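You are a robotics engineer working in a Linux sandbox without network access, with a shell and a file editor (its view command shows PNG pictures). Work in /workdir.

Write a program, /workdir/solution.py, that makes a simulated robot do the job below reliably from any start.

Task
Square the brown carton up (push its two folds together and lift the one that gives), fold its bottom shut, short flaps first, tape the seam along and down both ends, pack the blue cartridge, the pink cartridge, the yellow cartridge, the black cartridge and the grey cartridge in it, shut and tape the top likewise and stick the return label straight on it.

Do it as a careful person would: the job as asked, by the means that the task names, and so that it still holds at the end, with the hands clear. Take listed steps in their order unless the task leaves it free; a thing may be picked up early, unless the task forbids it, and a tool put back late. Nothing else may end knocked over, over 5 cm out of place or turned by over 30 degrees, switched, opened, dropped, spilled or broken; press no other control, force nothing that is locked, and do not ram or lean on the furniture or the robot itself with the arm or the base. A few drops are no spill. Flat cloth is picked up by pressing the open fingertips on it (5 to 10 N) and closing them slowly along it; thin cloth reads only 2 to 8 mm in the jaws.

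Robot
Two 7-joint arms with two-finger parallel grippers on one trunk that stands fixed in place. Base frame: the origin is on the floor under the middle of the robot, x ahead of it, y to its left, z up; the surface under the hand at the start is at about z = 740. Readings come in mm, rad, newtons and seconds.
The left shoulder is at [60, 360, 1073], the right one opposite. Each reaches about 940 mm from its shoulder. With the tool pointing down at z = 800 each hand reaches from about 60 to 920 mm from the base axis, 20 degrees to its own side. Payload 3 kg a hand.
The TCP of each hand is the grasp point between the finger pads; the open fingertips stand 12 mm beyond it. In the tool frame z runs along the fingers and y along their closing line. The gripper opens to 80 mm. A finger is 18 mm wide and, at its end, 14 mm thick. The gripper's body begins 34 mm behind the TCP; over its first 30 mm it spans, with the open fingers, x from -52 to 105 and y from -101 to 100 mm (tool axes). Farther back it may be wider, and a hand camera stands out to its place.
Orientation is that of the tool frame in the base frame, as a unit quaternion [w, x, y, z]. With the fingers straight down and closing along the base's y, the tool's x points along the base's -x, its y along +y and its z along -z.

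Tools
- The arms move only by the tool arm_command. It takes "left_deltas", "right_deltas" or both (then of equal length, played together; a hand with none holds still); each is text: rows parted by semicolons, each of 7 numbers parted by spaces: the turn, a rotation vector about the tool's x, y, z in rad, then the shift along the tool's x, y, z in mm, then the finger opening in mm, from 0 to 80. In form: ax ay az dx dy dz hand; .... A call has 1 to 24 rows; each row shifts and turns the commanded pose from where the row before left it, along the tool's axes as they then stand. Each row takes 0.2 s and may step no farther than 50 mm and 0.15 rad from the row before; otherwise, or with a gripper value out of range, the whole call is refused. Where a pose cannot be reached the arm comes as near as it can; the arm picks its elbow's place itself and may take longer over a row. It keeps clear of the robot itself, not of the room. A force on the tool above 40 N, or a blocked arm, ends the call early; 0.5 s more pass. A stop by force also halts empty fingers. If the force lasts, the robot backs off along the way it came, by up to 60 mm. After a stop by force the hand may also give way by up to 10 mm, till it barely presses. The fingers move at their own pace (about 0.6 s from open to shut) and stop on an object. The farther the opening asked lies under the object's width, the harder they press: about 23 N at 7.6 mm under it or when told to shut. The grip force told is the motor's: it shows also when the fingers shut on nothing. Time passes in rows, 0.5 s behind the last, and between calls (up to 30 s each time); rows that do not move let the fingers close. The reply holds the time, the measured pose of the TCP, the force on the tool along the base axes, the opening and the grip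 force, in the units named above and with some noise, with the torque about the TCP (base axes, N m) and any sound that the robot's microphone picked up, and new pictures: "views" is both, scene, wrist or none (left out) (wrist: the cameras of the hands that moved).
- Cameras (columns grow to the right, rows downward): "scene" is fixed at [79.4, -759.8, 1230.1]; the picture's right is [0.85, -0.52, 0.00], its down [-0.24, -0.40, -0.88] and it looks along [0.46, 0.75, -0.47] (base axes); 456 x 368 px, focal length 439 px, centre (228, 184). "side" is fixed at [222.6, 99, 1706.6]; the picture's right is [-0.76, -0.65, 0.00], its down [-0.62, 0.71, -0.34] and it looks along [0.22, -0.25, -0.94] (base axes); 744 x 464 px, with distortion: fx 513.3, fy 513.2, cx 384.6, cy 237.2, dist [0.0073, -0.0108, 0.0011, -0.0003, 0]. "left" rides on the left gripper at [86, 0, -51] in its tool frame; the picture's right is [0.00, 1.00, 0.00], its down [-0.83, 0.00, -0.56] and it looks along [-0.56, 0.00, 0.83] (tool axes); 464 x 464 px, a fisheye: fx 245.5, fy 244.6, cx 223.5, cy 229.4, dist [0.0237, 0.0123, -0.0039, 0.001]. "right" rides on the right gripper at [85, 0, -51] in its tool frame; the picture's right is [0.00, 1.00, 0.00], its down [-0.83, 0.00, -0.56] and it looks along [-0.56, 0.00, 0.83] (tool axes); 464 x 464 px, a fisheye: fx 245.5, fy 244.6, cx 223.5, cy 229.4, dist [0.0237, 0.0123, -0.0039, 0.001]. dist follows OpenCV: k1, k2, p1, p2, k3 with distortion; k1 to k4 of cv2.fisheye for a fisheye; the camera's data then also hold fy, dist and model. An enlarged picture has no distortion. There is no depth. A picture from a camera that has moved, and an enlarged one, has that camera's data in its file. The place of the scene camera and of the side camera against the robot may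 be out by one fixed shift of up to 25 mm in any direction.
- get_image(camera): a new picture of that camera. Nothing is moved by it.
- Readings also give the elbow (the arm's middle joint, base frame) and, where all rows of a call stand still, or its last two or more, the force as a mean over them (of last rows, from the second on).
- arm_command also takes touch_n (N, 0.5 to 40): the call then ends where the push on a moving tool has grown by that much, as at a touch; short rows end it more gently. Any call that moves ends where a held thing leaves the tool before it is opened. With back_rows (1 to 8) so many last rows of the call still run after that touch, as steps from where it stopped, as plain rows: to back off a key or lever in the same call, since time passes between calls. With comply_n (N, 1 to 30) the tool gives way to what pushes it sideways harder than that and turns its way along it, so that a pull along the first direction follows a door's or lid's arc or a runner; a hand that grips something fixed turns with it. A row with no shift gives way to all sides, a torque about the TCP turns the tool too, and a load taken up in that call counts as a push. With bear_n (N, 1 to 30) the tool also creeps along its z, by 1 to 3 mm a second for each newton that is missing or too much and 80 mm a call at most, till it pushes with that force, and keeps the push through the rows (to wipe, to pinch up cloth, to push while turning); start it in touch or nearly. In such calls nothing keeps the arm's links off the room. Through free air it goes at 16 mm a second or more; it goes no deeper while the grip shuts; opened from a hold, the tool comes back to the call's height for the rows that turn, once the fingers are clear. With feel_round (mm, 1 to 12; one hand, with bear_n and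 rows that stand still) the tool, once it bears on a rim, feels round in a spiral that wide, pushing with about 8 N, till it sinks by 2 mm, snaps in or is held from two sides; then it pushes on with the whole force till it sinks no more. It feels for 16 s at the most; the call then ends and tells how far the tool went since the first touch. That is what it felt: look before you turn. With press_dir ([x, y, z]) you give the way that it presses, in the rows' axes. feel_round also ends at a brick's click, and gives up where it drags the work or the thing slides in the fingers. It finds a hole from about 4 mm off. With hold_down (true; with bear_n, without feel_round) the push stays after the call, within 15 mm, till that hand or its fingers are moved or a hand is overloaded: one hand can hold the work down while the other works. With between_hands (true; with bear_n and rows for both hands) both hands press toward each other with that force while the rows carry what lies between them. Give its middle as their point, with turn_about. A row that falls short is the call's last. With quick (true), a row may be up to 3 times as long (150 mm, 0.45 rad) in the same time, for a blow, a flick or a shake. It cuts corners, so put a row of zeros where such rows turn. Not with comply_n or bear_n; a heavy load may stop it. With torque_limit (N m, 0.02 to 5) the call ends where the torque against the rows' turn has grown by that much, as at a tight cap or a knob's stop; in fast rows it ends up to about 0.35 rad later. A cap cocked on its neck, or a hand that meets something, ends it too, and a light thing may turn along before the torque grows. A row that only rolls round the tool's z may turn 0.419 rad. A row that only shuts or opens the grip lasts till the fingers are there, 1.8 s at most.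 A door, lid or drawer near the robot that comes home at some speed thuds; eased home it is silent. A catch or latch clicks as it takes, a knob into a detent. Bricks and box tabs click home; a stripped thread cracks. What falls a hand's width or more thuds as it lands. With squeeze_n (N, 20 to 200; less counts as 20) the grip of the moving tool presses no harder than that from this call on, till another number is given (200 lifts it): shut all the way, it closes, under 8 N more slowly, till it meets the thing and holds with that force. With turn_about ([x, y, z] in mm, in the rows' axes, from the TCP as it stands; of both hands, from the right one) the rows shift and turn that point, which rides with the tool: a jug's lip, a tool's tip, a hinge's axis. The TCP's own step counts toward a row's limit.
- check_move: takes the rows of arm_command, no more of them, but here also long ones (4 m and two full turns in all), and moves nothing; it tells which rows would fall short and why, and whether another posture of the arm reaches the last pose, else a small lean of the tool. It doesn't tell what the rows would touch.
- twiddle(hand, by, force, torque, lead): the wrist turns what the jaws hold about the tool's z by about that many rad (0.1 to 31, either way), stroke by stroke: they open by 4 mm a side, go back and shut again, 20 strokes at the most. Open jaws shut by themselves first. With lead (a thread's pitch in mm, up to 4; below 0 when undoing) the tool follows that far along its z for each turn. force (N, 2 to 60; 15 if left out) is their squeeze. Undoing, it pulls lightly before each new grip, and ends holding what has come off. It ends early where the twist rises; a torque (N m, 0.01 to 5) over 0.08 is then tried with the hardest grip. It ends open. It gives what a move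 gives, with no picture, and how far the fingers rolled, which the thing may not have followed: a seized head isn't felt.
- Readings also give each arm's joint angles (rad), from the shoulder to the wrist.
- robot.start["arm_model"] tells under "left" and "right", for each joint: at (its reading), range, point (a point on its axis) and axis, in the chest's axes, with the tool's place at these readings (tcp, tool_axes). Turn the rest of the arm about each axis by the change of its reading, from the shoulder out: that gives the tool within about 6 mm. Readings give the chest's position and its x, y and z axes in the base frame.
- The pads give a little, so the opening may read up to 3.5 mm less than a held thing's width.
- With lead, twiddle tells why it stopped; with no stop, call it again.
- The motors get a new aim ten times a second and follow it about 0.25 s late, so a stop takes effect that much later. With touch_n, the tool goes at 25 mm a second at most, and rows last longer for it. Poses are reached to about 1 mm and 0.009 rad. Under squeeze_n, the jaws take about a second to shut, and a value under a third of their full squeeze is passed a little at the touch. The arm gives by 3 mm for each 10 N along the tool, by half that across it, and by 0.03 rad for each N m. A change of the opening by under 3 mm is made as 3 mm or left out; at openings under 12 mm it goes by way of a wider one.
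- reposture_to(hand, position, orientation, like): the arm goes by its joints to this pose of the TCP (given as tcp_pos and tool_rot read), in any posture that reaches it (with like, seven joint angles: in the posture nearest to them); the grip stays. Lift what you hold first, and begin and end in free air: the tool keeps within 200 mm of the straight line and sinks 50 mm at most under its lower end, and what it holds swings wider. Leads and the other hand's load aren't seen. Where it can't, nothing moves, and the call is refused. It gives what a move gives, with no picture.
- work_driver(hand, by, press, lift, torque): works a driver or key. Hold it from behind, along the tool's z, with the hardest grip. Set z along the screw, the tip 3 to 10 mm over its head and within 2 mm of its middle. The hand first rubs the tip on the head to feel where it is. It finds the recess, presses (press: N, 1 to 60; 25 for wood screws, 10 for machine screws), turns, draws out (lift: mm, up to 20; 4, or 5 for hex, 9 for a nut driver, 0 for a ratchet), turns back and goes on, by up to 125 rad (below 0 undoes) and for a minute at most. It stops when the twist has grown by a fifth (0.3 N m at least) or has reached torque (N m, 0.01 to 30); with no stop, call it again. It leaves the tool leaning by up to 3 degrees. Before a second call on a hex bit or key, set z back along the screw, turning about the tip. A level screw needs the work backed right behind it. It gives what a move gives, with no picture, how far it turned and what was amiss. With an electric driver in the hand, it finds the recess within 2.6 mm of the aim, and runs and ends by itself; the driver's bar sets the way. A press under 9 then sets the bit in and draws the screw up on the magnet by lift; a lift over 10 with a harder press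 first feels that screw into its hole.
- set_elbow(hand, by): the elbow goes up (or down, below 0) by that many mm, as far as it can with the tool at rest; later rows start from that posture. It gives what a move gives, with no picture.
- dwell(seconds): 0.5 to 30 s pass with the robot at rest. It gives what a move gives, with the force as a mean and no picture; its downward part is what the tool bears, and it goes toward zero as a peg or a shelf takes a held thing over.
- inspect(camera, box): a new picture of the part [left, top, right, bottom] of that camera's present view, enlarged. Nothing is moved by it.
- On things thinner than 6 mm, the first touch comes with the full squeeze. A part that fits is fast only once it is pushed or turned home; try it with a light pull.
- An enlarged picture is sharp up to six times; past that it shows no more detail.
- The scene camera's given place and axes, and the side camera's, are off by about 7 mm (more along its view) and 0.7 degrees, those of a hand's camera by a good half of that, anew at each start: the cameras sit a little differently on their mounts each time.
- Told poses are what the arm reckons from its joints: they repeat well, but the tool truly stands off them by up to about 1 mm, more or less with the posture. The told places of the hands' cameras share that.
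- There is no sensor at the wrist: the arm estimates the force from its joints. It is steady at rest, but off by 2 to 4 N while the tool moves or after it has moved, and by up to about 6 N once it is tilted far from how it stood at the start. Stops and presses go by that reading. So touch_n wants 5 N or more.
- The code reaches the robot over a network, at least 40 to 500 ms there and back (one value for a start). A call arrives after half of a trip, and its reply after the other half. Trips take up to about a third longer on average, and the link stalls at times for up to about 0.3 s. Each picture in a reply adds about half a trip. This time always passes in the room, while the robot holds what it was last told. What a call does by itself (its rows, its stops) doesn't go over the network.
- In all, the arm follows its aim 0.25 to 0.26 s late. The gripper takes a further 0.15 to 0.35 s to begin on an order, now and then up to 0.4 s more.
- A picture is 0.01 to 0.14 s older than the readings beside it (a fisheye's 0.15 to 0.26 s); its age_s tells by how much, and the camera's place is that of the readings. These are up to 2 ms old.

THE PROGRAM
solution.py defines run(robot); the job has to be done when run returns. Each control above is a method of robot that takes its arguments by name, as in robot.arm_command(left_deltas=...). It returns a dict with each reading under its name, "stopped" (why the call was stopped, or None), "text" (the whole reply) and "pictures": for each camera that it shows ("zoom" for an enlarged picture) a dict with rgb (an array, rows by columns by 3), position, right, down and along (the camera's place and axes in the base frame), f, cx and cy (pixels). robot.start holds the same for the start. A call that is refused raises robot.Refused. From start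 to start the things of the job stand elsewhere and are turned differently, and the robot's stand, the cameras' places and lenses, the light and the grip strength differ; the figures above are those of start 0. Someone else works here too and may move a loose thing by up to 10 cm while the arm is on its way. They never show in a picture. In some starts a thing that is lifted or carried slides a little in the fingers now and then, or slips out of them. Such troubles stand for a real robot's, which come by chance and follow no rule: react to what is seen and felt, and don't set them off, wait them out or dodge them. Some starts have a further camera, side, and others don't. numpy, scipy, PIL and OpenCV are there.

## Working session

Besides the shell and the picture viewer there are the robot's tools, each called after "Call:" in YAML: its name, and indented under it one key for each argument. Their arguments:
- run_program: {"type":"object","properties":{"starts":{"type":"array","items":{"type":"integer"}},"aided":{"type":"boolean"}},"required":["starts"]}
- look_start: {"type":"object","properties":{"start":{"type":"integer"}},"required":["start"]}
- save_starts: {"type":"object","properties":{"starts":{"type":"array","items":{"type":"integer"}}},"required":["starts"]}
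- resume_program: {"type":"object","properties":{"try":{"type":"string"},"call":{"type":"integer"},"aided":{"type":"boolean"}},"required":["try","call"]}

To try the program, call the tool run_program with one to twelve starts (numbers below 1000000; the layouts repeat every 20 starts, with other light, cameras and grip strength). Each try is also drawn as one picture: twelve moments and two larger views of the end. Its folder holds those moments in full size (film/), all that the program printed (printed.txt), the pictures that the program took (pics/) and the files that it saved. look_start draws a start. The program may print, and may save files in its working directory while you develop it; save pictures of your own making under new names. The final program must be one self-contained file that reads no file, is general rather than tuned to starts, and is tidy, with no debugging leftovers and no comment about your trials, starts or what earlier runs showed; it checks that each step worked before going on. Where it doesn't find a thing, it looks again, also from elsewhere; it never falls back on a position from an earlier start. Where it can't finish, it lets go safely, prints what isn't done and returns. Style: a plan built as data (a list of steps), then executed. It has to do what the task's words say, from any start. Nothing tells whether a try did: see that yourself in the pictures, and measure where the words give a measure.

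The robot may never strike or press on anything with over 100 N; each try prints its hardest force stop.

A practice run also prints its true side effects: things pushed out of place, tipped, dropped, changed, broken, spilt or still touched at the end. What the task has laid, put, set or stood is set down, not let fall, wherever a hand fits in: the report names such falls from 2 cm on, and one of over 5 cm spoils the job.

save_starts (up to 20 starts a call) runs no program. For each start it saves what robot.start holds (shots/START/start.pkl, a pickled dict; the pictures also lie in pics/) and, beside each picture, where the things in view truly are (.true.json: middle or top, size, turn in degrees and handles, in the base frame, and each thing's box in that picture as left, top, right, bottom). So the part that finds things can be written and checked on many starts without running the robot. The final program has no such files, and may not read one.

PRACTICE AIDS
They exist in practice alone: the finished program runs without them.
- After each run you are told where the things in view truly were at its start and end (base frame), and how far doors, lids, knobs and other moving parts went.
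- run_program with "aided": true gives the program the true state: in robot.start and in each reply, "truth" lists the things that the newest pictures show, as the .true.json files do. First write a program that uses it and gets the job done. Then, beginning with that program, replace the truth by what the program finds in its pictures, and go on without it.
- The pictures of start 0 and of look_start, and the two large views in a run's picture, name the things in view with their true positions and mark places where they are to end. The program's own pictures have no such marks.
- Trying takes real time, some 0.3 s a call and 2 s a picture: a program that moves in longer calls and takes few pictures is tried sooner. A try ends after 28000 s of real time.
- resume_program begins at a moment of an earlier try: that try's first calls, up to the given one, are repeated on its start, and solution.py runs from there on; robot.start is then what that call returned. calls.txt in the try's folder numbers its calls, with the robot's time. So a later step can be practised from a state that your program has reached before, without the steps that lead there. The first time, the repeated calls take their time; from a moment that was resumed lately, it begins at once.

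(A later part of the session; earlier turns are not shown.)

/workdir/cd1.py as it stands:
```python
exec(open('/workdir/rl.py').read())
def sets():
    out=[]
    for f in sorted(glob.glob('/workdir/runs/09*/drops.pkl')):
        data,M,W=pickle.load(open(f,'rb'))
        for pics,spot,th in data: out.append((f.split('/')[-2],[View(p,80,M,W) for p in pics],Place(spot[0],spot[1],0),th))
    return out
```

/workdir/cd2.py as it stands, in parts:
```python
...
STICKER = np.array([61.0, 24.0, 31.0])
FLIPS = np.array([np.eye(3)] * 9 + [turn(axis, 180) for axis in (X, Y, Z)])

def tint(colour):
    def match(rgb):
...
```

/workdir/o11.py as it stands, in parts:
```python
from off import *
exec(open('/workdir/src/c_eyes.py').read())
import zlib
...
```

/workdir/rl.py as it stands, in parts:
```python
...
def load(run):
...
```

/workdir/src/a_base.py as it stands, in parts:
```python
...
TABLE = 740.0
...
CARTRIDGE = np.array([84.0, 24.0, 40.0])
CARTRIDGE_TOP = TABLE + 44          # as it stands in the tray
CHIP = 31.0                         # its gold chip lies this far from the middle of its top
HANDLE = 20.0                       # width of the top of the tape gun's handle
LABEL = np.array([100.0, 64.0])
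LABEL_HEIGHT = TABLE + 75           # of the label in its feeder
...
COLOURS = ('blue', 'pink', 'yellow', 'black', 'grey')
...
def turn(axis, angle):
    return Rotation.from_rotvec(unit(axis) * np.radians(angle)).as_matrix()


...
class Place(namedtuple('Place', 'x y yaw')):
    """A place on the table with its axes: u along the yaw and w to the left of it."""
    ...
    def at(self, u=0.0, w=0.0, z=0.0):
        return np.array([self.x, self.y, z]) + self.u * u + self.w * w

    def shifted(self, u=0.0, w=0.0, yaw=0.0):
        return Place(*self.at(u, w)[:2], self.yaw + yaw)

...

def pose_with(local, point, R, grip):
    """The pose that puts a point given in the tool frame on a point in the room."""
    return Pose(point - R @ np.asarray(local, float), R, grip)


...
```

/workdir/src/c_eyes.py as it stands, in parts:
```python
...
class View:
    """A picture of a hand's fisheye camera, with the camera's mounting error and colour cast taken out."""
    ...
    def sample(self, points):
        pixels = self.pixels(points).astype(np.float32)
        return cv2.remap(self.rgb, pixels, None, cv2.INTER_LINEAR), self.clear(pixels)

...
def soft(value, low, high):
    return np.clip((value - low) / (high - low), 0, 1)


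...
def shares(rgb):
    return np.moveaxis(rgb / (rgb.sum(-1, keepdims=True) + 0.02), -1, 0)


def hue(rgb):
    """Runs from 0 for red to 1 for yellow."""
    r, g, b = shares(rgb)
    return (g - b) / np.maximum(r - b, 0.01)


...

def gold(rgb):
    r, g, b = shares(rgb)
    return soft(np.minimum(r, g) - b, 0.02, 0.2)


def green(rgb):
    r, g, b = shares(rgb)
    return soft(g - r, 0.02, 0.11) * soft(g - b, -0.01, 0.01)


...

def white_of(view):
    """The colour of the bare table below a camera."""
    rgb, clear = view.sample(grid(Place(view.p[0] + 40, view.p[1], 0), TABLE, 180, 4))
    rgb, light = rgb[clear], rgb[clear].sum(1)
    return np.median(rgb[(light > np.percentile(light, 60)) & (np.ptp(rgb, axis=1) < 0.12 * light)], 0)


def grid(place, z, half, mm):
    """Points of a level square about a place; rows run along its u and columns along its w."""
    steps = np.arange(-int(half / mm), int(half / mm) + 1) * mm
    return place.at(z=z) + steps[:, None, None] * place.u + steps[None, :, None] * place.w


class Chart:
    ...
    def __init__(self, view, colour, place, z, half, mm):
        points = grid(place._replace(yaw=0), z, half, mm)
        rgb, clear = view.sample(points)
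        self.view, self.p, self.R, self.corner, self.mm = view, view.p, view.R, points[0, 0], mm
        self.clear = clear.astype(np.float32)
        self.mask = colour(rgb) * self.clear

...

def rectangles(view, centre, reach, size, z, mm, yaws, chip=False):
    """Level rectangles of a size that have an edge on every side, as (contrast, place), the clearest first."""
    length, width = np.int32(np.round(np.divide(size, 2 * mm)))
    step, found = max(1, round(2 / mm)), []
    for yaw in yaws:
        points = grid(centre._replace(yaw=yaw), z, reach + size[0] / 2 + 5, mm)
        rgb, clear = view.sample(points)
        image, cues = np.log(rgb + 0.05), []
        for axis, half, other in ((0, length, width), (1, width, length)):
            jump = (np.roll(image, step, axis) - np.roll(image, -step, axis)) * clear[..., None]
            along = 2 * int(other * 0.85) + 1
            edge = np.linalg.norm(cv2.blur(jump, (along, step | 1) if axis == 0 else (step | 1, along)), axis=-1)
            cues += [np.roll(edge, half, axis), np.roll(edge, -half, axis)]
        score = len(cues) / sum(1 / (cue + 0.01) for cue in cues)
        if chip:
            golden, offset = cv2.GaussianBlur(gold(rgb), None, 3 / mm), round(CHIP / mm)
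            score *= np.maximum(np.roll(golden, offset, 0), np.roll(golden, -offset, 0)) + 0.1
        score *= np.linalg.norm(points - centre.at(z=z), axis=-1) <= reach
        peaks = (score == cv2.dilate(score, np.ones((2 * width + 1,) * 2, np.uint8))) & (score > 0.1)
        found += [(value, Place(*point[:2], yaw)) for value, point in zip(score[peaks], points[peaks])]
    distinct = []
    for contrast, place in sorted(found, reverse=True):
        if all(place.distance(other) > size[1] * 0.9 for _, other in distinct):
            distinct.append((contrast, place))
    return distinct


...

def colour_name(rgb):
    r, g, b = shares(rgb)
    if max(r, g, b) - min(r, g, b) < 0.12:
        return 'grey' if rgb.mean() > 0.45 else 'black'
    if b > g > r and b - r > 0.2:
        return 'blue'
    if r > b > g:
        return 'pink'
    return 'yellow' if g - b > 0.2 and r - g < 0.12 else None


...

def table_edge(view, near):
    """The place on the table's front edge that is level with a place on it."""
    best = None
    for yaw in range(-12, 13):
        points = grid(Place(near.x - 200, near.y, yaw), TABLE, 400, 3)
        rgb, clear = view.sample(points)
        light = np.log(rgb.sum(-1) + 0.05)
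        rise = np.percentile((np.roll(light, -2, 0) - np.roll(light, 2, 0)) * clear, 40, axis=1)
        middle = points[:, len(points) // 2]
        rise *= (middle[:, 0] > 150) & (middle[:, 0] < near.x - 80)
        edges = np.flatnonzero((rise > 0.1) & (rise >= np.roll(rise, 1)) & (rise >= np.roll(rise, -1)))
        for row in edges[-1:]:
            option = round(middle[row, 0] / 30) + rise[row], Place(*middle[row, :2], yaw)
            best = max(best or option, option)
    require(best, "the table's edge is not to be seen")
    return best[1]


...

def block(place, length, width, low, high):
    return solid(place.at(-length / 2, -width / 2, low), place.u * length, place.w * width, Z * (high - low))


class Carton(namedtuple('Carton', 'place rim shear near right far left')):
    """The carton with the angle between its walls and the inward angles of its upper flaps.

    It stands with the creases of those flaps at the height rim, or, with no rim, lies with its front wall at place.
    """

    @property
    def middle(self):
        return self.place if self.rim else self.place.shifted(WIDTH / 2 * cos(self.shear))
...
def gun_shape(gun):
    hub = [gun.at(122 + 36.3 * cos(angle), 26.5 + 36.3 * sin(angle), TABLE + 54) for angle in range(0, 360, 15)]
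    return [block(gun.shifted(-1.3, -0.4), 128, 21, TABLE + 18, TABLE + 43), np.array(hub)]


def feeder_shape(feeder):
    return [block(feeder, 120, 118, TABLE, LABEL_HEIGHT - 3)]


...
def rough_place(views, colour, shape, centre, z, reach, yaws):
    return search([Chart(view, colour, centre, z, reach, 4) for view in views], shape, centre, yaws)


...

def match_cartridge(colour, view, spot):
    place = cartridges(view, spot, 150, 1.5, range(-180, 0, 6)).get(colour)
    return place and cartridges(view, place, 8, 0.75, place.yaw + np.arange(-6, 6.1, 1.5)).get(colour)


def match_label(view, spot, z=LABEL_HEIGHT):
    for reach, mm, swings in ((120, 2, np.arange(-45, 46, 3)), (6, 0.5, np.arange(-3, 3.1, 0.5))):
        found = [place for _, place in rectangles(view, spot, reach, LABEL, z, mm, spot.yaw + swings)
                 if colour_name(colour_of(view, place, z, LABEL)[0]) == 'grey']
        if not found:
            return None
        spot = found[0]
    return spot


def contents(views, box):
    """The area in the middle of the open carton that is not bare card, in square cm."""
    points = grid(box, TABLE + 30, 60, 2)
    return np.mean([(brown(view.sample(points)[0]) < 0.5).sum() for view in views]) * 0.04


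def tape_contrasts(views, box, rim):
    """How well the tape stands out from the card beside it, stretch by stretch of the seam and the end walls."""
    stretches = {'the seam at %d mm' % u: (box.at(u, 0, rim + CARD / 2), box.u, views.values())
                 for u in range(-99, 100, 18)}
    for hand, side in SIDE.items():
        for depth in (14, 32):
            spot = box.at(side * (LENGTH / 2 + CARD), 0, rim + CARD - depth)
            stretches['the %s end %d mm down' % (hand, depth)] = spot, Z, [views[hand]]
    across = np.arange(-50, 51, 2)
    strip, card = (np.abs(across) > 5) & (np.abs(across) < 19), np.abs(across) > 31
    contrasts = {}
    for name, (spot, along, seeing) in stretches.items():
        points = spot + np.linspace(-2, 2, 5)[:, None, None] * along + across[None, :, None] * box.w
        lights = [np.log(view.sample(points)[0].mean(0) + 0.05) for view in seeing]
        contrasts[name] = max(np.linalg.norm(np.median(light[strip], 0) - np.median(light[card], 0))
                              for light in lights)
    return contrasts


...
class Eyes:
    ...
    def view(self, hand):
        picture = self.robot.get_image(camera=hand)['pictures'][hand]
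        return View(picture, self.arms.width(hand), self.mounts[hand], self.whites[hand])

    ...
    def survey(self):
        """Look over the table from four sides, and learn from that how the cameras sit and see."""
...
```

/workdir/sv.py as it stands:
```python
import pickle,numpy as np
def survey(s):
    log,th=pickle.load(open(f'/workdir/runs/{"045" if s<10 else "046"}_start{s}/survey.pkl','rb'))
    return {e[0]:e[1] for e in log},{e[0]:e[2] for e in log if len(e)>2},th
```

```bash
cd /workdir; cp -r src old/src_ctx10a; python3 - <<'E'
s=open('src/a_base.py').read()
s=s.replace("""CARTRIDGE_TOP = TABLE + 44          # as it stands in the tray
CHIP = 31.0                         # its gold chip lies this far from the middle of its top
""","""STICKER = np.array([6.5, 0.0, 0.0]), np.array([61.0, 24.0, 31.0])      # middle and size, on both sides of it
CHIP = np.array([-31.0, 0.0, 0.0]), np.array([12.0, 12.0, 40.0])        # the same, on its top
""")
s=s.replace('''def pose_with(local''','''class Block(namedtuple('Block', 'p R size')):
    """Middle, axes and size of a square block."""

    def corners(self):
        return self.p + (np.array(list(itertools.product((-0.5, 0.5), repeat=3))) * self.size) @ self.R.T

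    def clearance(self, points):
        beyond = np.abs((points - self.p) @ self.R) - self.size / 2
        return (np.linalg.norm(np.maximum(beyond, 0), axis=1) + np.minimum(beyond.max(1), 0)).min()


def standing(place, length, width, low, high):
    return Block(place.at(z=(low + high) / 2), turn(Z, place.yaw), np.array([length, width, high - low]))


def pose_with(local''')
open('src/a_base.py','w').write(s)

s=open('src/c_eyes.py').read()
# colours
s=s.replace('''def white_of(view):''','''def neutral(rgb):
    return soft(np.ptp(rgb, axis=-1) / (rgb.sum(-1) + 0.15), 0.12, 0.07)


def blue(rgb):
    r, _, b = shares(rgb)
    return soft(b - r, 0.15, 0.3)


def pink(rgb):
    r, g, b = shares(rgb)
    return soft(r - g, 0.1, 0.25) * soft(b - g, 0, 0.05)


def yellow(rgb):
    _, g, b = shares(rgb)
    return soft(g - b, 0.15, 0.25) * soft(hue(rgb), 0.62, 0.72)


def black(rgb):
    return neutral(rgb) * soft(rgb.mean(-1), 0.45, 0.25)


def grey(rgb):
    return neutral(rgb) * soft(rgb.mean(-1), 0.15, 0.35) * soft(rgb.mean(-1), 0.95, 0.8)


INKS = {'blue': blue, 'pink': pink, 'yellow': yellow, 'black': black, 'grey': grey}


def white_of(view):''')
a=s.index('def gold(rgb)'); b=s.index('def green(rgb)'); s=s[:a]+s[b:]
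s=s.replace("def rectangles(view, centre, reach, size, z, mm, yaws, chip=False):","def rectangles(view, centre, reach, size, z, mm, yaws):")
a=s.index("        if chip:"); b=s.index("        score *= np.linalg.norm(points - centre"); s=s[:a]+s[b:]
a=s.index('def colour_name'); b=s.index('def table_edge'); s=s[:a]+s[b:]
a=s.index('def block(place'); b=s.index('class Carton('); s=s[:a]+s[b:]
s=s.replace("[block(gun.shifted(-1.3, -0.4), 128, 21, TABLE + 18, TABLE + 43), np.array(hub)]","[standing(gun.shifted(-1.3, -0.4), 128, 21, TABLE + 18, TABLE + 43).corners(), np.array(hub)]")
s=s.replace('''def feeder_shape(feeder):
    return [block(feeder, 120, 118, TABLE, LABEL_HEIGHT - 3)]
''','''def feeder_block(feeder):
    return standing(feeder, 120, 118, TABLE, LABEL_HEIGHT - 3)


def cartridge_marks():
    """Points on a cartridge's edges as (point, direction, normal, normal), and on its paint as (point, normal)."""
    edges, paint = [], []
    for (along, out, aside), s, t in itertools.product(itertools.permutations((X, Y, Z)), (-1, 1), (-1, 1)):
        for share in (-0.36, -0.12, 0.12, 0.36):
            spot, normal = along * share + (out * s + aside * t) / 2, out * s
            if out.argmax() < aside.argmax():
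                edges.append((spot * CARTRIDGE, along * CARTRIDGE, normal, aside * t))
            if out is Y:
                edges.append((STICKER[0] + spot * STICKER[1], along * STICKER[1] * 0.6, normal, normal))
            if normal[2] > 0 and abs(share) < 0.2:
                edges.append((CHIP[0] + spot * CHIP[1], along * 40, normal, normal))
            if abs(share) < 0.2:
                paint.append(((spot + along * share) * CARTRIDGE - 3 * aside * t, normal * (along @ CARTRIDGE)))
    return (np.float32(marks).transpose(1, 0, 2) for marks in (edges, paint))


EDGES, PAINT = cartridge_marks()
RESTING = np.eye(3), turn(X, 90), turn(Y, 90)
FLIPS = np.array([np.eye(3)] * 9 + [turn(axis, 180) for axis in (X, Y, Z)])


class Sketch(Chart):
    """A chart that also holds the edges, as complex numbers that turn twice as fast as the edges do."""

    def __init__(self, view, colour, place, half):
        super().__init__(view, colour, place, TABLE + 30, half, 1)
        light = cv2.GaussianBlur(np.log(self.rgb + 0.15), None, 0.8)
        edges = -((np.gradient(light, axis=0) + 1j * np.gradient(light, axis=1)) ** 2).mean(-1)
        contrast = np.sqrt(np.abs(edges)) + 1e-6
        edges *= self.clear / contrast / (contrast + 0.03)
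        layers = np.float32(np.dstack([edges.real, edges.imag, self.mask, self.clear]))
        self.layers = {blur: cv2.GaussianBlur(layers, None, blur) for blur, *_ in POLISHING}

    def cast(self, points):
        rays = points - np.float32(self.p)
        origin = np.float32(self.p - self.corner)
        return origin[:2] - rays[..., :2] * (origin[2] / rays[..., 2:])

    def read(self, spots, blur):
        return np.moveaxis(cv2.remap(self.layers[blur], spots[..., ::-1].copy(), None, cv2.INTER_LINEAR), -1, 0)

    def support(self, p, R, blur):
        """For a stack of cartridge poses: the edges found, the edges in sight, the paint found, the paint in sight."""
        p, back, eye = p[:, None], R.transpose(0, 2, 1), (np.float32(self.p) - p[:, None]) @ R
        points = p + EDGES[0] @ back
        spots = self.cast(points)
        along = (self.cast(points + 0.01 * EDGES[1] @ back) - spots).view(np.complex64)[..., 0]
        length = np.abs(along) * (np.maximum(*(((eye - EDGES[0]) * normal).sum(-1) for normal in EDGES[2:])) > 10)
        real, imaginary, _, clear = self.read(spots, blur)
        edge = ((real + 1j * imaginary) * (np.conj(along) / (np.abs(along) + 1e-9)) ** 2).real
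        area = np.maximum(((eye - PAINT[0]) * PAINT[1]).sum(-1), 0) / 6000
        paint = self.read(self.cast(p + PAINT[0] @ back), blur)[2:]
        return np.array([edge * length, clear * length]).sum(-1), (paint * area).sum(-1)
''')
s=s.replace("""        rgb, clear = view.sample(points)
        self.view, self.p, self.R, self.corner, self.mm = view, view.p, view.R, points[0, 0], mm
        self.clear = clear.astype(np.float32)
        self.mask = colour(rgb) * self.clear""","""        self.rgb, clear = view.sample(points)
        self.view, self.p, self.R, self.corner, self.mm = view, view.p, view.R, points[0, 0], mm
        self.clear = clear.astype(np.float32)
        self.mask = colour(self.rgb) * self.clear""")
s=s.replace("FLIPS = np.array([np.eye(3)] * 9 + [turn(axis, 180) for axis in (X, Y, Z)])\n","FLIPS = np.array([np.eye(3)] * 9 + [turn(axis, 180) for axis in (X, Y, Z)])\nPOLISHING = (3.5, 42, 24, 6), (2, 20, 30, 8), (1, 8, 40, 10), (0.6, 5, 60, 8)    # blur, poses kept, tries, rounds\n")
a=s.index('def match_cartridge'); b=s.index('def match_label')
s=s[:a]+'''def match_cartridge(views, colour, spot, reach, others=()):
    """The cartridge of a colour that stands, lies or leans within reach of a spot, or None."""
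    sketches = [Sketch(view, INKS[colour], spot, reach + 130) for view in views]

    def rate(p, R, blur):
        shape, p, R = p.shape[:-1], np.float32(p.reshape(-1, 3)), np.float32(R.reshape(-1, 3, 3))
        edge, paint = sum(np.array(sketch.support(p, R, blur)) for sketch in sketches)
        tilt = np.degrees(np.arccos(np.minimum(1, np.abs(R[:, 2]).max(1))))
        afloat = np.abs(p[:, 2] - np.abs(R[:, 2]) @ CARTRIDGE / 2 - TABLE - 3)
        score = edge[0] / (edge[1] + 5) * (0.3 + paint[0] / (paint[1] + 2))
        score *= 1 - 0.06 * soft(tilt, 0, 8) - 0.02 * np.sqrt(np.maximum(0, afloat - 2))
        for other in others:
            score *= soft(np.linalg.norm(p - other.p, axis=1), 14, 22)
        return score.reshape(shape)

    starts = []
    for rest in RESTING:
        points = grid(spot, TABLE + 5 + np.abs(rest[2]) @ CARTRIDGE / 2, reach, 6)
        turns = [turn(Z, yaw) @ rest for yaw in range(0, 180, 12)]
        scores = np.array([rate(points, np.tile(R, (points.size // 3, 1, 1)), POLISHING[0][0]) for R in turns])
        best = np.float32(scores.max(0))
        peaks = sorted(zip(*np.nonzero(best == cv2.dilate(best, np.ones((3, 3))))), key=lambda peak: -best[peak])
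        starts += [(points[peak], turns[scores.argmax(0)[peak]]) for peak in peaks[:14]]
    p, R = (np.array(part) for part in zip(*starts))
    random = np.random.default_rng(0)
    for blur, kept, tries, rounds in POLISHING:
        best = np.argsort(-rate(p, R, blur))[:kept]
        p, R = p[best], R[best]
        for _ in range(rounds):
            shifts, swings = random.normal(size=(2, tries, len(p), 3)) * random.random((tries, len(p), 1)) * blur
            turns = Rotation.from_rotvec(swings.reshape(-1, 3) / 20).as_matrix().reshape(tries, -1, 3, 3)
            p, R = np.r_[[p], p + 1.2 * shifts], np.r_[[R], turns @ R @ random.choice(FLIPS, (tries, len(R)))]
            scores = rate(p, R, blur)
            best = scores.argmax(0), np.arange(scores.shape[1])
            p, R, score = p[best], R[best], scores[best]
    return Block(p[score.argmax()], R[score.argmax()], CARTRIDGE) if score.max() > 0.4 else None


'''+s[b:]
a=s.index('def contents'); b=s.index('def tape_contrasts')
s=s[:a]+'''def contents(views, box, colour):
    """How much of a colour each view shows in the open carton, in square cm."""
    points = grid(box, TABLE + 35, 90, 2)[:, 12:-12]
    return np.array([INKS[colour](view.sample(points)[0]).sum() * 0.04 for view in views])


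'''+s[b:]
open('src/c_eyes.py','w').write(s)
E
cat > cd3.py <<'E'
exec(open('/workdir/cd1.py').read())
import time,sys
from sv import survey
M=pickle.load(open('/workdir/mounts.pkl','rb'))
def sur(s):
    P,poses,th=survey(s); W=white_of(View(P['v2']['left'])); V=[View(P[v]['left'],80,M[s]['left'],W) for v in('v0','v1','v3','v2')]
    t0=time.time()
    shape=lambda p:[standing(p,84,24,TABLE+4,TABLE+44).corners()]
    row=Place(*np.median([rough_place(V[-1:],INKS[c],shape,Place(550,50,0),TABLE+40,320,range(-180,0,15)) for c in COLOURS[:3]],0))
    found={}
    for c in COLOURS:
        f=match_cartridge([V[1],V[3]] if len(sys.argv)>2 else V,c,row._replace(yaw=0),200,found.values())
        if f: found[c]=f
    return s,[('%.0f'%np.linalg.norm(found[c].p-th[c+' cartridge']['centre']) if c in found else '-') for c in COLOURS],round(time.time()-t0)
def one(i):
    n,V,spot,th=S[i]; found={}; out=[]
    for c in COLOURS:
        t=th[c+' cartridge']; T=np.array(t['centre'])
        if np.hypot(*(T[:2]-spot.at()[:2]))>70: continue
        f=match_cartridge(V,c,spot,130,found.values())
        if f: found[c]=f
        e=np.linalg.norm(f.p-T) if f else 999; tilt=f and np.degrees(np.arccos(abs(f.R[2,2])))
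        out.append((i,c,round(e,1),t['tilt'],f and round(tilt)))
    return out
import multiprocessing as mp
if sys.argv[1]=='s':
    with mp.Pool(2) as P: print(P.map(sur,range(0,20,2),1))
else:
    S=sets()
    with mp.Pool(2) as P: res=sum(P.map(one,range(len(S)),1),[])
    print(np.percentile([r[2] for r in res],[50,90,100]),[r for r in res if r[2]>4.7 or abs(r[3]-r[4])>6])
E
time python3 cd3.py d; time python3 cd3.py s
```

```text
[  2.95   3.98 206.3 ] [(8, 'black', np.float64(206.3), 90, 7), (13, 'grey', np.float64(64.8), 85, 1)]
[(0, ['4', '5', '4', '5', '4'], 63), (2, ['3', '3', '3', '2', '3'], 63), (4, ['3', '3', '2', '2', '2'], 61), (6, ['2', '3', '1', '2', '1'], 61), (8, ['2', '3', '3', '3', '4'], 60), (10, ['1', '2', '2', '2', '3'], 61), (12, ['4', '3', '3', '3', '3'], 59), (14, ['2', '2', '3', '3', '3'], 60), (16, ['2', '3', '4', '5', '5'], 63), (18, ['4', '4', '5', '3', '3'], 62)]
real	2m42.404s
user	5m18.668s
sys	0m2.170s

real	5m8.224s
user	10m7.706s
sys	0m2.447s
```

```bash
cd /workdir && wc -l src/*.py && cat src/a_base.py
```

```text
  174 src/a_base.py
  214 src/b_arms.py
  602 src/c_eyes.py
  154 src/d_poses.py
  446 src/e_job.py
   28 src/f_run.py
   17 src/t_truth.py
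  117 src/z_dev.py
 1752 total
"""Square up a flat carton, tape its bottom, pack five cartridges, tape its top and label it.

Lengths are in mm, angles in degrees and forces in N, all in the robot's base frame.
"""
import itertools
from collections import Counter, namedtuple

import cv2
import numpy as np
from scipy.optimize import least_squares
from scipy.spatial.transform import Rotation

# ------------------------------------------------------------------ sizes

TABLE = 740.0
SAFE = TABLE + 330                  # a hand at this height clears everything on the table
LENGTH, WIDTH, DEPTH = 220.0, 150.0, 102.0      # the carton between its creases
CARD, FLAP = 3.5, 75.0              # thickness of the card, length of a flap
RIM_INVERTED = TABLE + FLAP + DEPTH     # creases of the upper long flaps, bottom up
RIM_UPRIGHT = TABLE + CARD + DEPTH - 2      # the same, standing on its shut bottom
SHORT_DROP = 4.0                    # the short flaps are creased this much lower
CARTRIDGE = np.array([84.0, 24.0, 40.0])
STICKER = np.array([6.5, 0.0, 0.0]), np.array([61.0, 24.0, 31.0])      # middle and size, on both sides of it
CHIP = np.array([-31.0, 0.0, 0.0]), np.array([12.0, 12.0, 40.0])        # the same, on its top
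HANDLE = 20.0                       # width of the top of the tape gun's handle
LABEL = np.array([100.0, 64.0])
LABEL_HEIGHT = TABLE + 75           # of the label in its feeder
TIP = 12.0                          # the fingertips stand this far beyond the TCP
FINGER = 14.0                       # thickness of a fingertip
WRIST = 210.0, 88.0                 # the wrist's middle lies this far behind the TCP and off the tool's axis
REACH = 700.0                       # from the shoulder to the wrist's middle
CAMERA = np.array([86.0, 0.0, -51.0])       # in the tool frame
CAMERA_TILT = 34.0                  # its view leans this far from the fingers toward the tool's -x
COLOURS = ('blue', 'pink', 'yellow', 'black', 'grey')
ATTEMPTS = 4                        # at any one step
HANDS = ('left', 'right')
SIDE = {'left': -1, 'right': 1}
PARKED = {'left': np.array([480, 400, SAFE + 20]), 'right': np.array([400, -650, SAFE + 20])}
X, Y, Z = np.eye(3)


class Trouble(Exception):
    """A step did not work."""


def require(condition, complaint):
    if not condition:
        raise Trouble(complaint)


# ------------------------------------------------------------------ geometry

def sin(angle):
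    return np.sin(np.radians(angle))


def cos(angle):
    return np.cos(np.radians(angle))


def wrap(angle, period=360):
    return (angle + period / 2) % period - period / 2


def unit(vector):
    return np.asarray(vector, float) / np.linalg.norm(vector)


def heading(yaw):
    return np.array([cos(yaw), sin(yaw), 0.0])


def yaw_of(vector):
    return np.degrees(np.arctan2(vector[1], vector[0]))


def turn(axis, angle):
    return Rotation.from_rotvec(unit(axis) * np.radians(angle)).as_matrix()


def rotation_vector(matrix):
    return Rotation.from_matrix(matrix).as_rotvec()


def axes(z, x):
    """Orientation with the given z axis and its x axis as near to x as can be."""
    z = unit(z)
    y = unit(np.cross(z, x))
    return np.column_stack([np.cross(y, z), y, z])


def leaning(toward, tilt, x):
    """Orientation of a hand that points down and leans its wrist toward a direction."""
    return axes(-Z * cos(tilt) - toward * sin(tilt), x)


def sweep(start, end, step):
    return np.linspace(start, end, int(np.ceil(abs(end - start) / step)) + 1)


class Place(namedtuple('Place', 'x y yaw')):
    """A place on the table with its axes: u along the yaw and w to the left of it."""

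    @property
    def u(self):
        return heading(self.yaw)

    @property
    def w(self):
        return heading(self.yaw + 90)

    def at(self, u=0.0, w=0.0, z=0.0):
        return np.array([self.x, self.y, z]) + self.u * u + self.w * w

    def shifted(self, u=0.0, w=0.0, yaw=0.0):
        return Place(*self.at(u, w)[:2], self.yaw + yaw)

    def toward(self, other, share):
        return Place(*(a + (b - a) * share for a, b in zip(self, other)))

    def distance(self, other):
        return np.hypot(self.x - other.x, self.y - other.y)

    def near(self, other, distance, angle):
        return self.distance(other) < distance and abs(wrap(self.yaw - other.yaw)) < angle


class Pose(namedtuple('Pose', 'p R grip')):
    """Position, orientation and opening of a hand."""

    def moved(self, shift):
        return self._replace(p=self.p + shift)

    def raised(self, height):
        return self.moved(Z * max(0.0, height - self.p[2]))

    def opened(self, grip):
        return self._replace(grip=grip)

    def point(self, local):
        return self.p + self.R @ local


class Block(namedtuple('Block', 'p R size')):
    """Middle, axes and size of a square block."""

    def corners(self):
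        return self.p + (np.array(list(itertools.product((-0.5, 0.5), repeat=3))) * self.size) @ self.R.T

    def clearance(self, points):
        beyond = np.abs((points - self.p) @ self.R) - self.size / 2
        return (np.linalg.norm(np.maximum(beyond, 0), axis=1) + np.minimum(beyond.max(1), 0)).min()


def standing(place, length, width, low, high):
    return Block(place.at(z=(low + high) / 2), turn(Z, place.yaw), np.array([length, width, high - low]))


def pose_with(local, point, R, grip):
    """The pose that puts a point given in the tool frame on a point in the room."""
    return Pose(point - R @ np.asarray(local, float), R, grip)


def tips_on(point, R, grip, normal):
    """The pose in which both fingertips touch a surface with their edges on both sides of a point."""
    edge = -8 * np.clip(normal @ R[:, 0] / 0.15, -1, 1)
    return pose_with((edge, 0, TIP - 1), point, R, grip)


def by_hand(pairs):
    """Turn a list of {hand: pose} into {hand: list of poses}."""
    return {hand: [pair[hand] for pair in pairs] for hand in pairs[0]}
```

```bash
cd /workdir && cat src/b_arms.py
```

```text
# ------------------------------------------------------------------ arms

class Kinematics:
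    """Chooses postures of one arm that stay away from its joint limits."""

    def __init__(self, model, chest):
        self.rest = np.array(model['at'])
        self.points = np.array(model['point']) + chest
        self.axes = np.array([unit(axis) for axis in model['axis']])
        self.tcp = np.array(model['tcp']) + chest
        self.tool = np.array(model['tool_axes']).T
        self.low, self.high = np.array(model['range']).T
        self.skew = np.array([np.cross(np.eye(3), axis) for axis in self.axes])

    def forward(self, q):
        """Tool position and orientation, joint points and joint axes for a stack of postures."""
        angle = (q - self.rest)[..., None, None]
        turns = np.eye(3) + np.sin(angle) * self.skew + (1 - np.cos(angle)) * (self.skew @ self.skew)
        R, shift, points, directions = np.tile(np.eye(3), (len(q), 1, 1)), np.zeros((len(q), 3)), [], []
        for i, point in enumerate(self.points):
            points.append(R @ point + shift)
            directions.append(R @ self.axes[i])
            R = R @ turns[:, i]
            shift = points[-1] - R @ point
        return R @ self.tcp + shift, R @ self.tool, np.stack(points, 1), np.stack(directions, 1)

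    def strain(self, q):
        """How awkward the postures are, and the gradient of that."""
        near = np.maximum(0, 0.6 - (q - self.low)) - np.maximum(0, 0.6 - (self.high - q))
        gradient = -6 * near
        gradient[:, 2] += 0.4 * q[:, 2]
        return 3 * (near ** 2).sum(1) + 0.2 * q[:, 2] ** 2, gradient

    def solve(self, pose, q, rounds):
        for k in range(rounds):
            p, R, points, directions = self.forward(q)
            error = np.c_[(pose.p - p) / 300, rotation_vector(pose.R @ R.transpose(0, 2, 1))]
            Jt = np.concatenate([np.cross(directions, p[:, None] - points) / 300, directions], 2)
            J = Jt.transpose(0, 2, 1)
            inverse = Jt @ np.linalg.inv(J @ Jt + 1e-3 * np.eye(6))
            step = inverse @ error[..., None]
            if k < rounds - 4:
                step -= 0.25 * (np.eye(7) - inverse @ J) @ self.strain(q)[1][..., None]
            step = step[..., 0]
            step *= np.minimum(1, 0.4 / (np.abs(step).max(1, keepdims=True) + 1e-9))
            q = np.clip(q + step, self.low + 0.02, self.high - 0.02)
        return q, self.strain(q)[0] + 100 * np.linalg.norm(error, axis=1)

    def posture(self, poses):
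        """The best posture in which to begin a path, and the worst strain along the path."""
        wrist = poses[0].point(-200 * Z) - self.points[0]
        swing = np.arctan2(wrist[1], wrist[0]) * self.axes[0, 2]
        seeds = [[swing, 0.3, 0, 2, bend, 1.2, roll] for bend in (-1.3, 0, 1.3) for roll in (-2.6, -0.8, 1.0)]
        first, worst = self.solve(poses[0], np.array(seeds), 40)
        q = first
        for pose in poses[1:]:
            q, strain = self.solve(pose, q, 16)
            worst = np.maximum(worst, strain)
        return first[worst.argmin()], worst.min()


class Arms:
    """Moves the hands through poses and keeps track of what they were told."""

    def __init__(self, robot):
        self.robot = robot
        self.reading = robot.start
        chest = np.array(robot.start['chest position'], float)
        self.kinematics = {hand: Kinematics(robot.start['arm_model'][hand], chest) for hand in HANDS}
        self.aim = {hand: self.pose(hand) for hand in HANDS}

    def pose(self, hand):
        quaternion = np.roll(self.reading[hand + '_tool_rot'], -1)
        return Pose(np.array(self.reading[hand + '_tcp_pos'], float),
                    Rotation.from_quat(quaternion).as_matrix(), self.width(hand))

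    def width(self, hand):
        return float(np.clip(self.reading[hand + '_grip_width'], 0, 80))

    def force(self, hand):
        return np.array(self.reading[hand + '_wrist_force'], float)

    def shoulder(self, hand):
        return self.kinematics[hand].points[0]

    def strain(self, **paths):
        return max(self.kinematics[hand].posture(path)[1] for hand, path in paths.items())

    def rows(self, paths, step, swing):
        """Cut the paths into rows of equal count for all hands."""
        rows = {hand: [] for hand in paths}
        now = {hand: self.aim[hand] for hand in paths}
        for goals in zip(*paths.values()):
            goals = dict(zip(paths, goals))
            turns = {hand: rotation_vector(now[hand].R.T @ goals[hand].R) for hand in paths}
            count = int(np.ceil(max(max(np.linalg.norm(goals[hand].p - now[hand].p) / step,
                                        np.linalg.norm(turns[hand]) / swing, 1) for hand in paths)))
            for hand, goal in goals.items():
                R, part = now[hand].R, turns[hand] / count
                for _ in range(count):
                    rows[hand].append([*part, *R.T @ (goal.p - now[hand].p) / count, goal.grip])
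                    R = R @ Rotation.from_rotvec(part).as_matrix()
            now = goals
        return rows

    def move(self, step=40, swing=0.14, hold=0, touch=None, slack=6, **paths):
        """Move one hand or both through poses. With touch, tell whether they met something."""
        paths = {hand: [path] if isinstance(path, Pose) else list(path) for hand, path in paths.items()}
        rows = self.rows(paths, step, swing)
        for hand, path in paths.items():
            rows[hand] += [[0] * 6 + [path[-1].grip]] * hold
        options = {'touch_n': touch} if touch else {}
        for i in range(0, len(rows[hand]), 24):
            text = {hand + '_deltas': ';'.join(' '.join('%.5f' % v for v in row) for row in rows[hand][i:i + 24])
                    for hand in paths}
            self.reading = self.robot.arm_command(views='none', **text, **options)
            if self.reading['stopped']:
                for hand in HANDS:
                    grip = rows[hand][i][-1] if hand in paths else self.aim[hand].grip
                    self.aim[hand] = self.pose(hand).opened(grip)
                require(touch and 'as much as was asked' in self.reading['stopped'], self.reading['stopped'])
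                return True
        for hand, path in paths.items():
            self.aim[hand] = path[-1]
        short = [hand for hand in paths if self.shortfall(hand) > slack]
        require(not short, 'the %s hand fell short of its pose' % ' and the '.join(short))
        return False

    def shortfall(self, hand):
        """How far a hand is from its aim, beyond what it gives under load. Its aim follows if it is far."""
        pose, aim = self.pose(hand), self.aim[hand]
        give = np.linalg.norm(self.force(hand))
        miss = max(np.linalg.norm(pose.p - aim.p) - 0.5 * give,
                   75 * np.linalg.norm(rotation_vector(pose.R.T @ aim.R)) - 0.25 * give)
        if miss > 6:
            self.aim[hand] = pose.opened(aim.grip)
        return miss

    def shift(self, shift, *hands, **options):
        return self.move(**{hand: self.aim[hand].moved(shift) for hand in hands}, **options)

    def wait(self, seconds):
        self.reading = self.robot.dwell(seconds=seconds)

    def grip(self, hand, opening):
        self.move(**{hand: self.aim[hand].opened(opening)}, hold=4)
        return self.width(hand)

    def within_reach(self, hand, pose):
        """The pose, drawn toward the shoulder as far as it has to be for the arm to reach it with ease."""
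        for _ in range(40):
            arm = pose.point(-WRIST[0] * Z) - self.shoulder(hand)
            along = arm @ pose.R[:, 2]
            if np.hypot(along, np.sqrt(arm @ arm - along ** 2) - WRIST[1]) < REACH:
                break
            pose = pose.moved(-5 * unit(arm * [1, 1, 0]))
        return pose

    def climb(self, hand, pose, height):
        """The way up from a pose to a height."""
        return [self.within_reach(hand, pose.raised(z)) for z in np.linspace(pose.p[2], height, 5)[1:]]

    def rise(self, *hands, height=SAFE):
        low = {hand: self.climb(hand, self.aim[hand], height) for hand in hands if self.aim[hand].p[2] < height - 1}
        if low:
            self.move(**low, step=48, slack=80)

    def swing_to(self, hand, pose, posture):
        """Go by the joints to a pose, in a posture like the given one. Tell whether there is a way."""
        quaternion = np.roll(Rotation.from_matrix(pose.R).as_quat(), 1)
        grip = self.aim[hand].grip
        try:
            self.reading = self.robot.reposture_to(hand=hand, position=pose.p.tolist(),
                                                   orientation=quaternion.tolist(), like=posture.tolist())
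        except self.robot.Refused:
            return False
        if self.reading['stopped']:
            self.aim[hand] = self.pose(hand).opened(grip)
            raise Trouble(self.reading['stopped'])
        self.aim[hand] = pose.opened(grip)
        return self.shortfall(hand) <= 6

    def travel(self, hand, pose, then):
        """Swing to a pose in a posture that suits the poses that follow; break a wide swing halfway."""
        kinematics = self.kinematics[hand]
        posture, _ = kinematics.posture([pose, *then[::max(1, len(then) // 8)], then[-1]])
        halfway = (posture + self.reading[hand + '_joint angles']) / 2
        p, R = (part[0] for part in kinematics.forward(halfway[None])[:2])
        middle = (self.aim[hand].p + pose.p) / 2
        if np.linalg.norm(p - middle) > 160 or p[2] < min(self.aim[hand].p[2], pose.p[2]) - 35:
            self.swing_to(hand, self.within_reach(hand, Pose(p + (middle - p) / 3, R, 0).raised(middle[2])), halfway)
        return self.swing_to(hand, pose, posture)

    def bring(self, height=SAFE, **paths):
        """Bring the hands through free air to the beginnings of their paths, but no lower than height."""
        self.rise(*paths, height=height)
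        goals = {hand: self.within_reach(hand, path[0].raised(height)) for hand, path in paths.items()}
        waiting = list(paths)
        for aside in (0, 0, 80, 80, 160, 160):
            waiting = [hand for hand in waiting
                       if not self.travel(hand, goals[hand].moved(-SIDE[hand] * aside * Y), paths[hand])]
        require(not waiting, 'there is no way for the %s hand' % ' and the '.join(waiting))
        if any(np.linalg.norm(self.aim[hand].p - goal.p) > 1 for hand, goal in goals.items()):
            self.move(**goals, slack=60)

    def approach(self, height=SAFE, **paths):
        """Bring the hands over the beginnings of their paths and down onto them."""
        self.bring(height, **paths)
        self.move(**{hand: self.climb(hand, path[0], height)[-2::-1] + path[:1] for hand, path in paths.items()},
                  step=30, hold=1)

    def park(self, *hands):
        homes = {hand: Pose(PARKED[hand], axes(-Z, -X), self.aim[hand].grip) for hand in hands}
        self.bring(**{hand: [home] for hand, home in homes.items() if np.linalg.norm(self.aim[hand].p - home.p) > 1})
```

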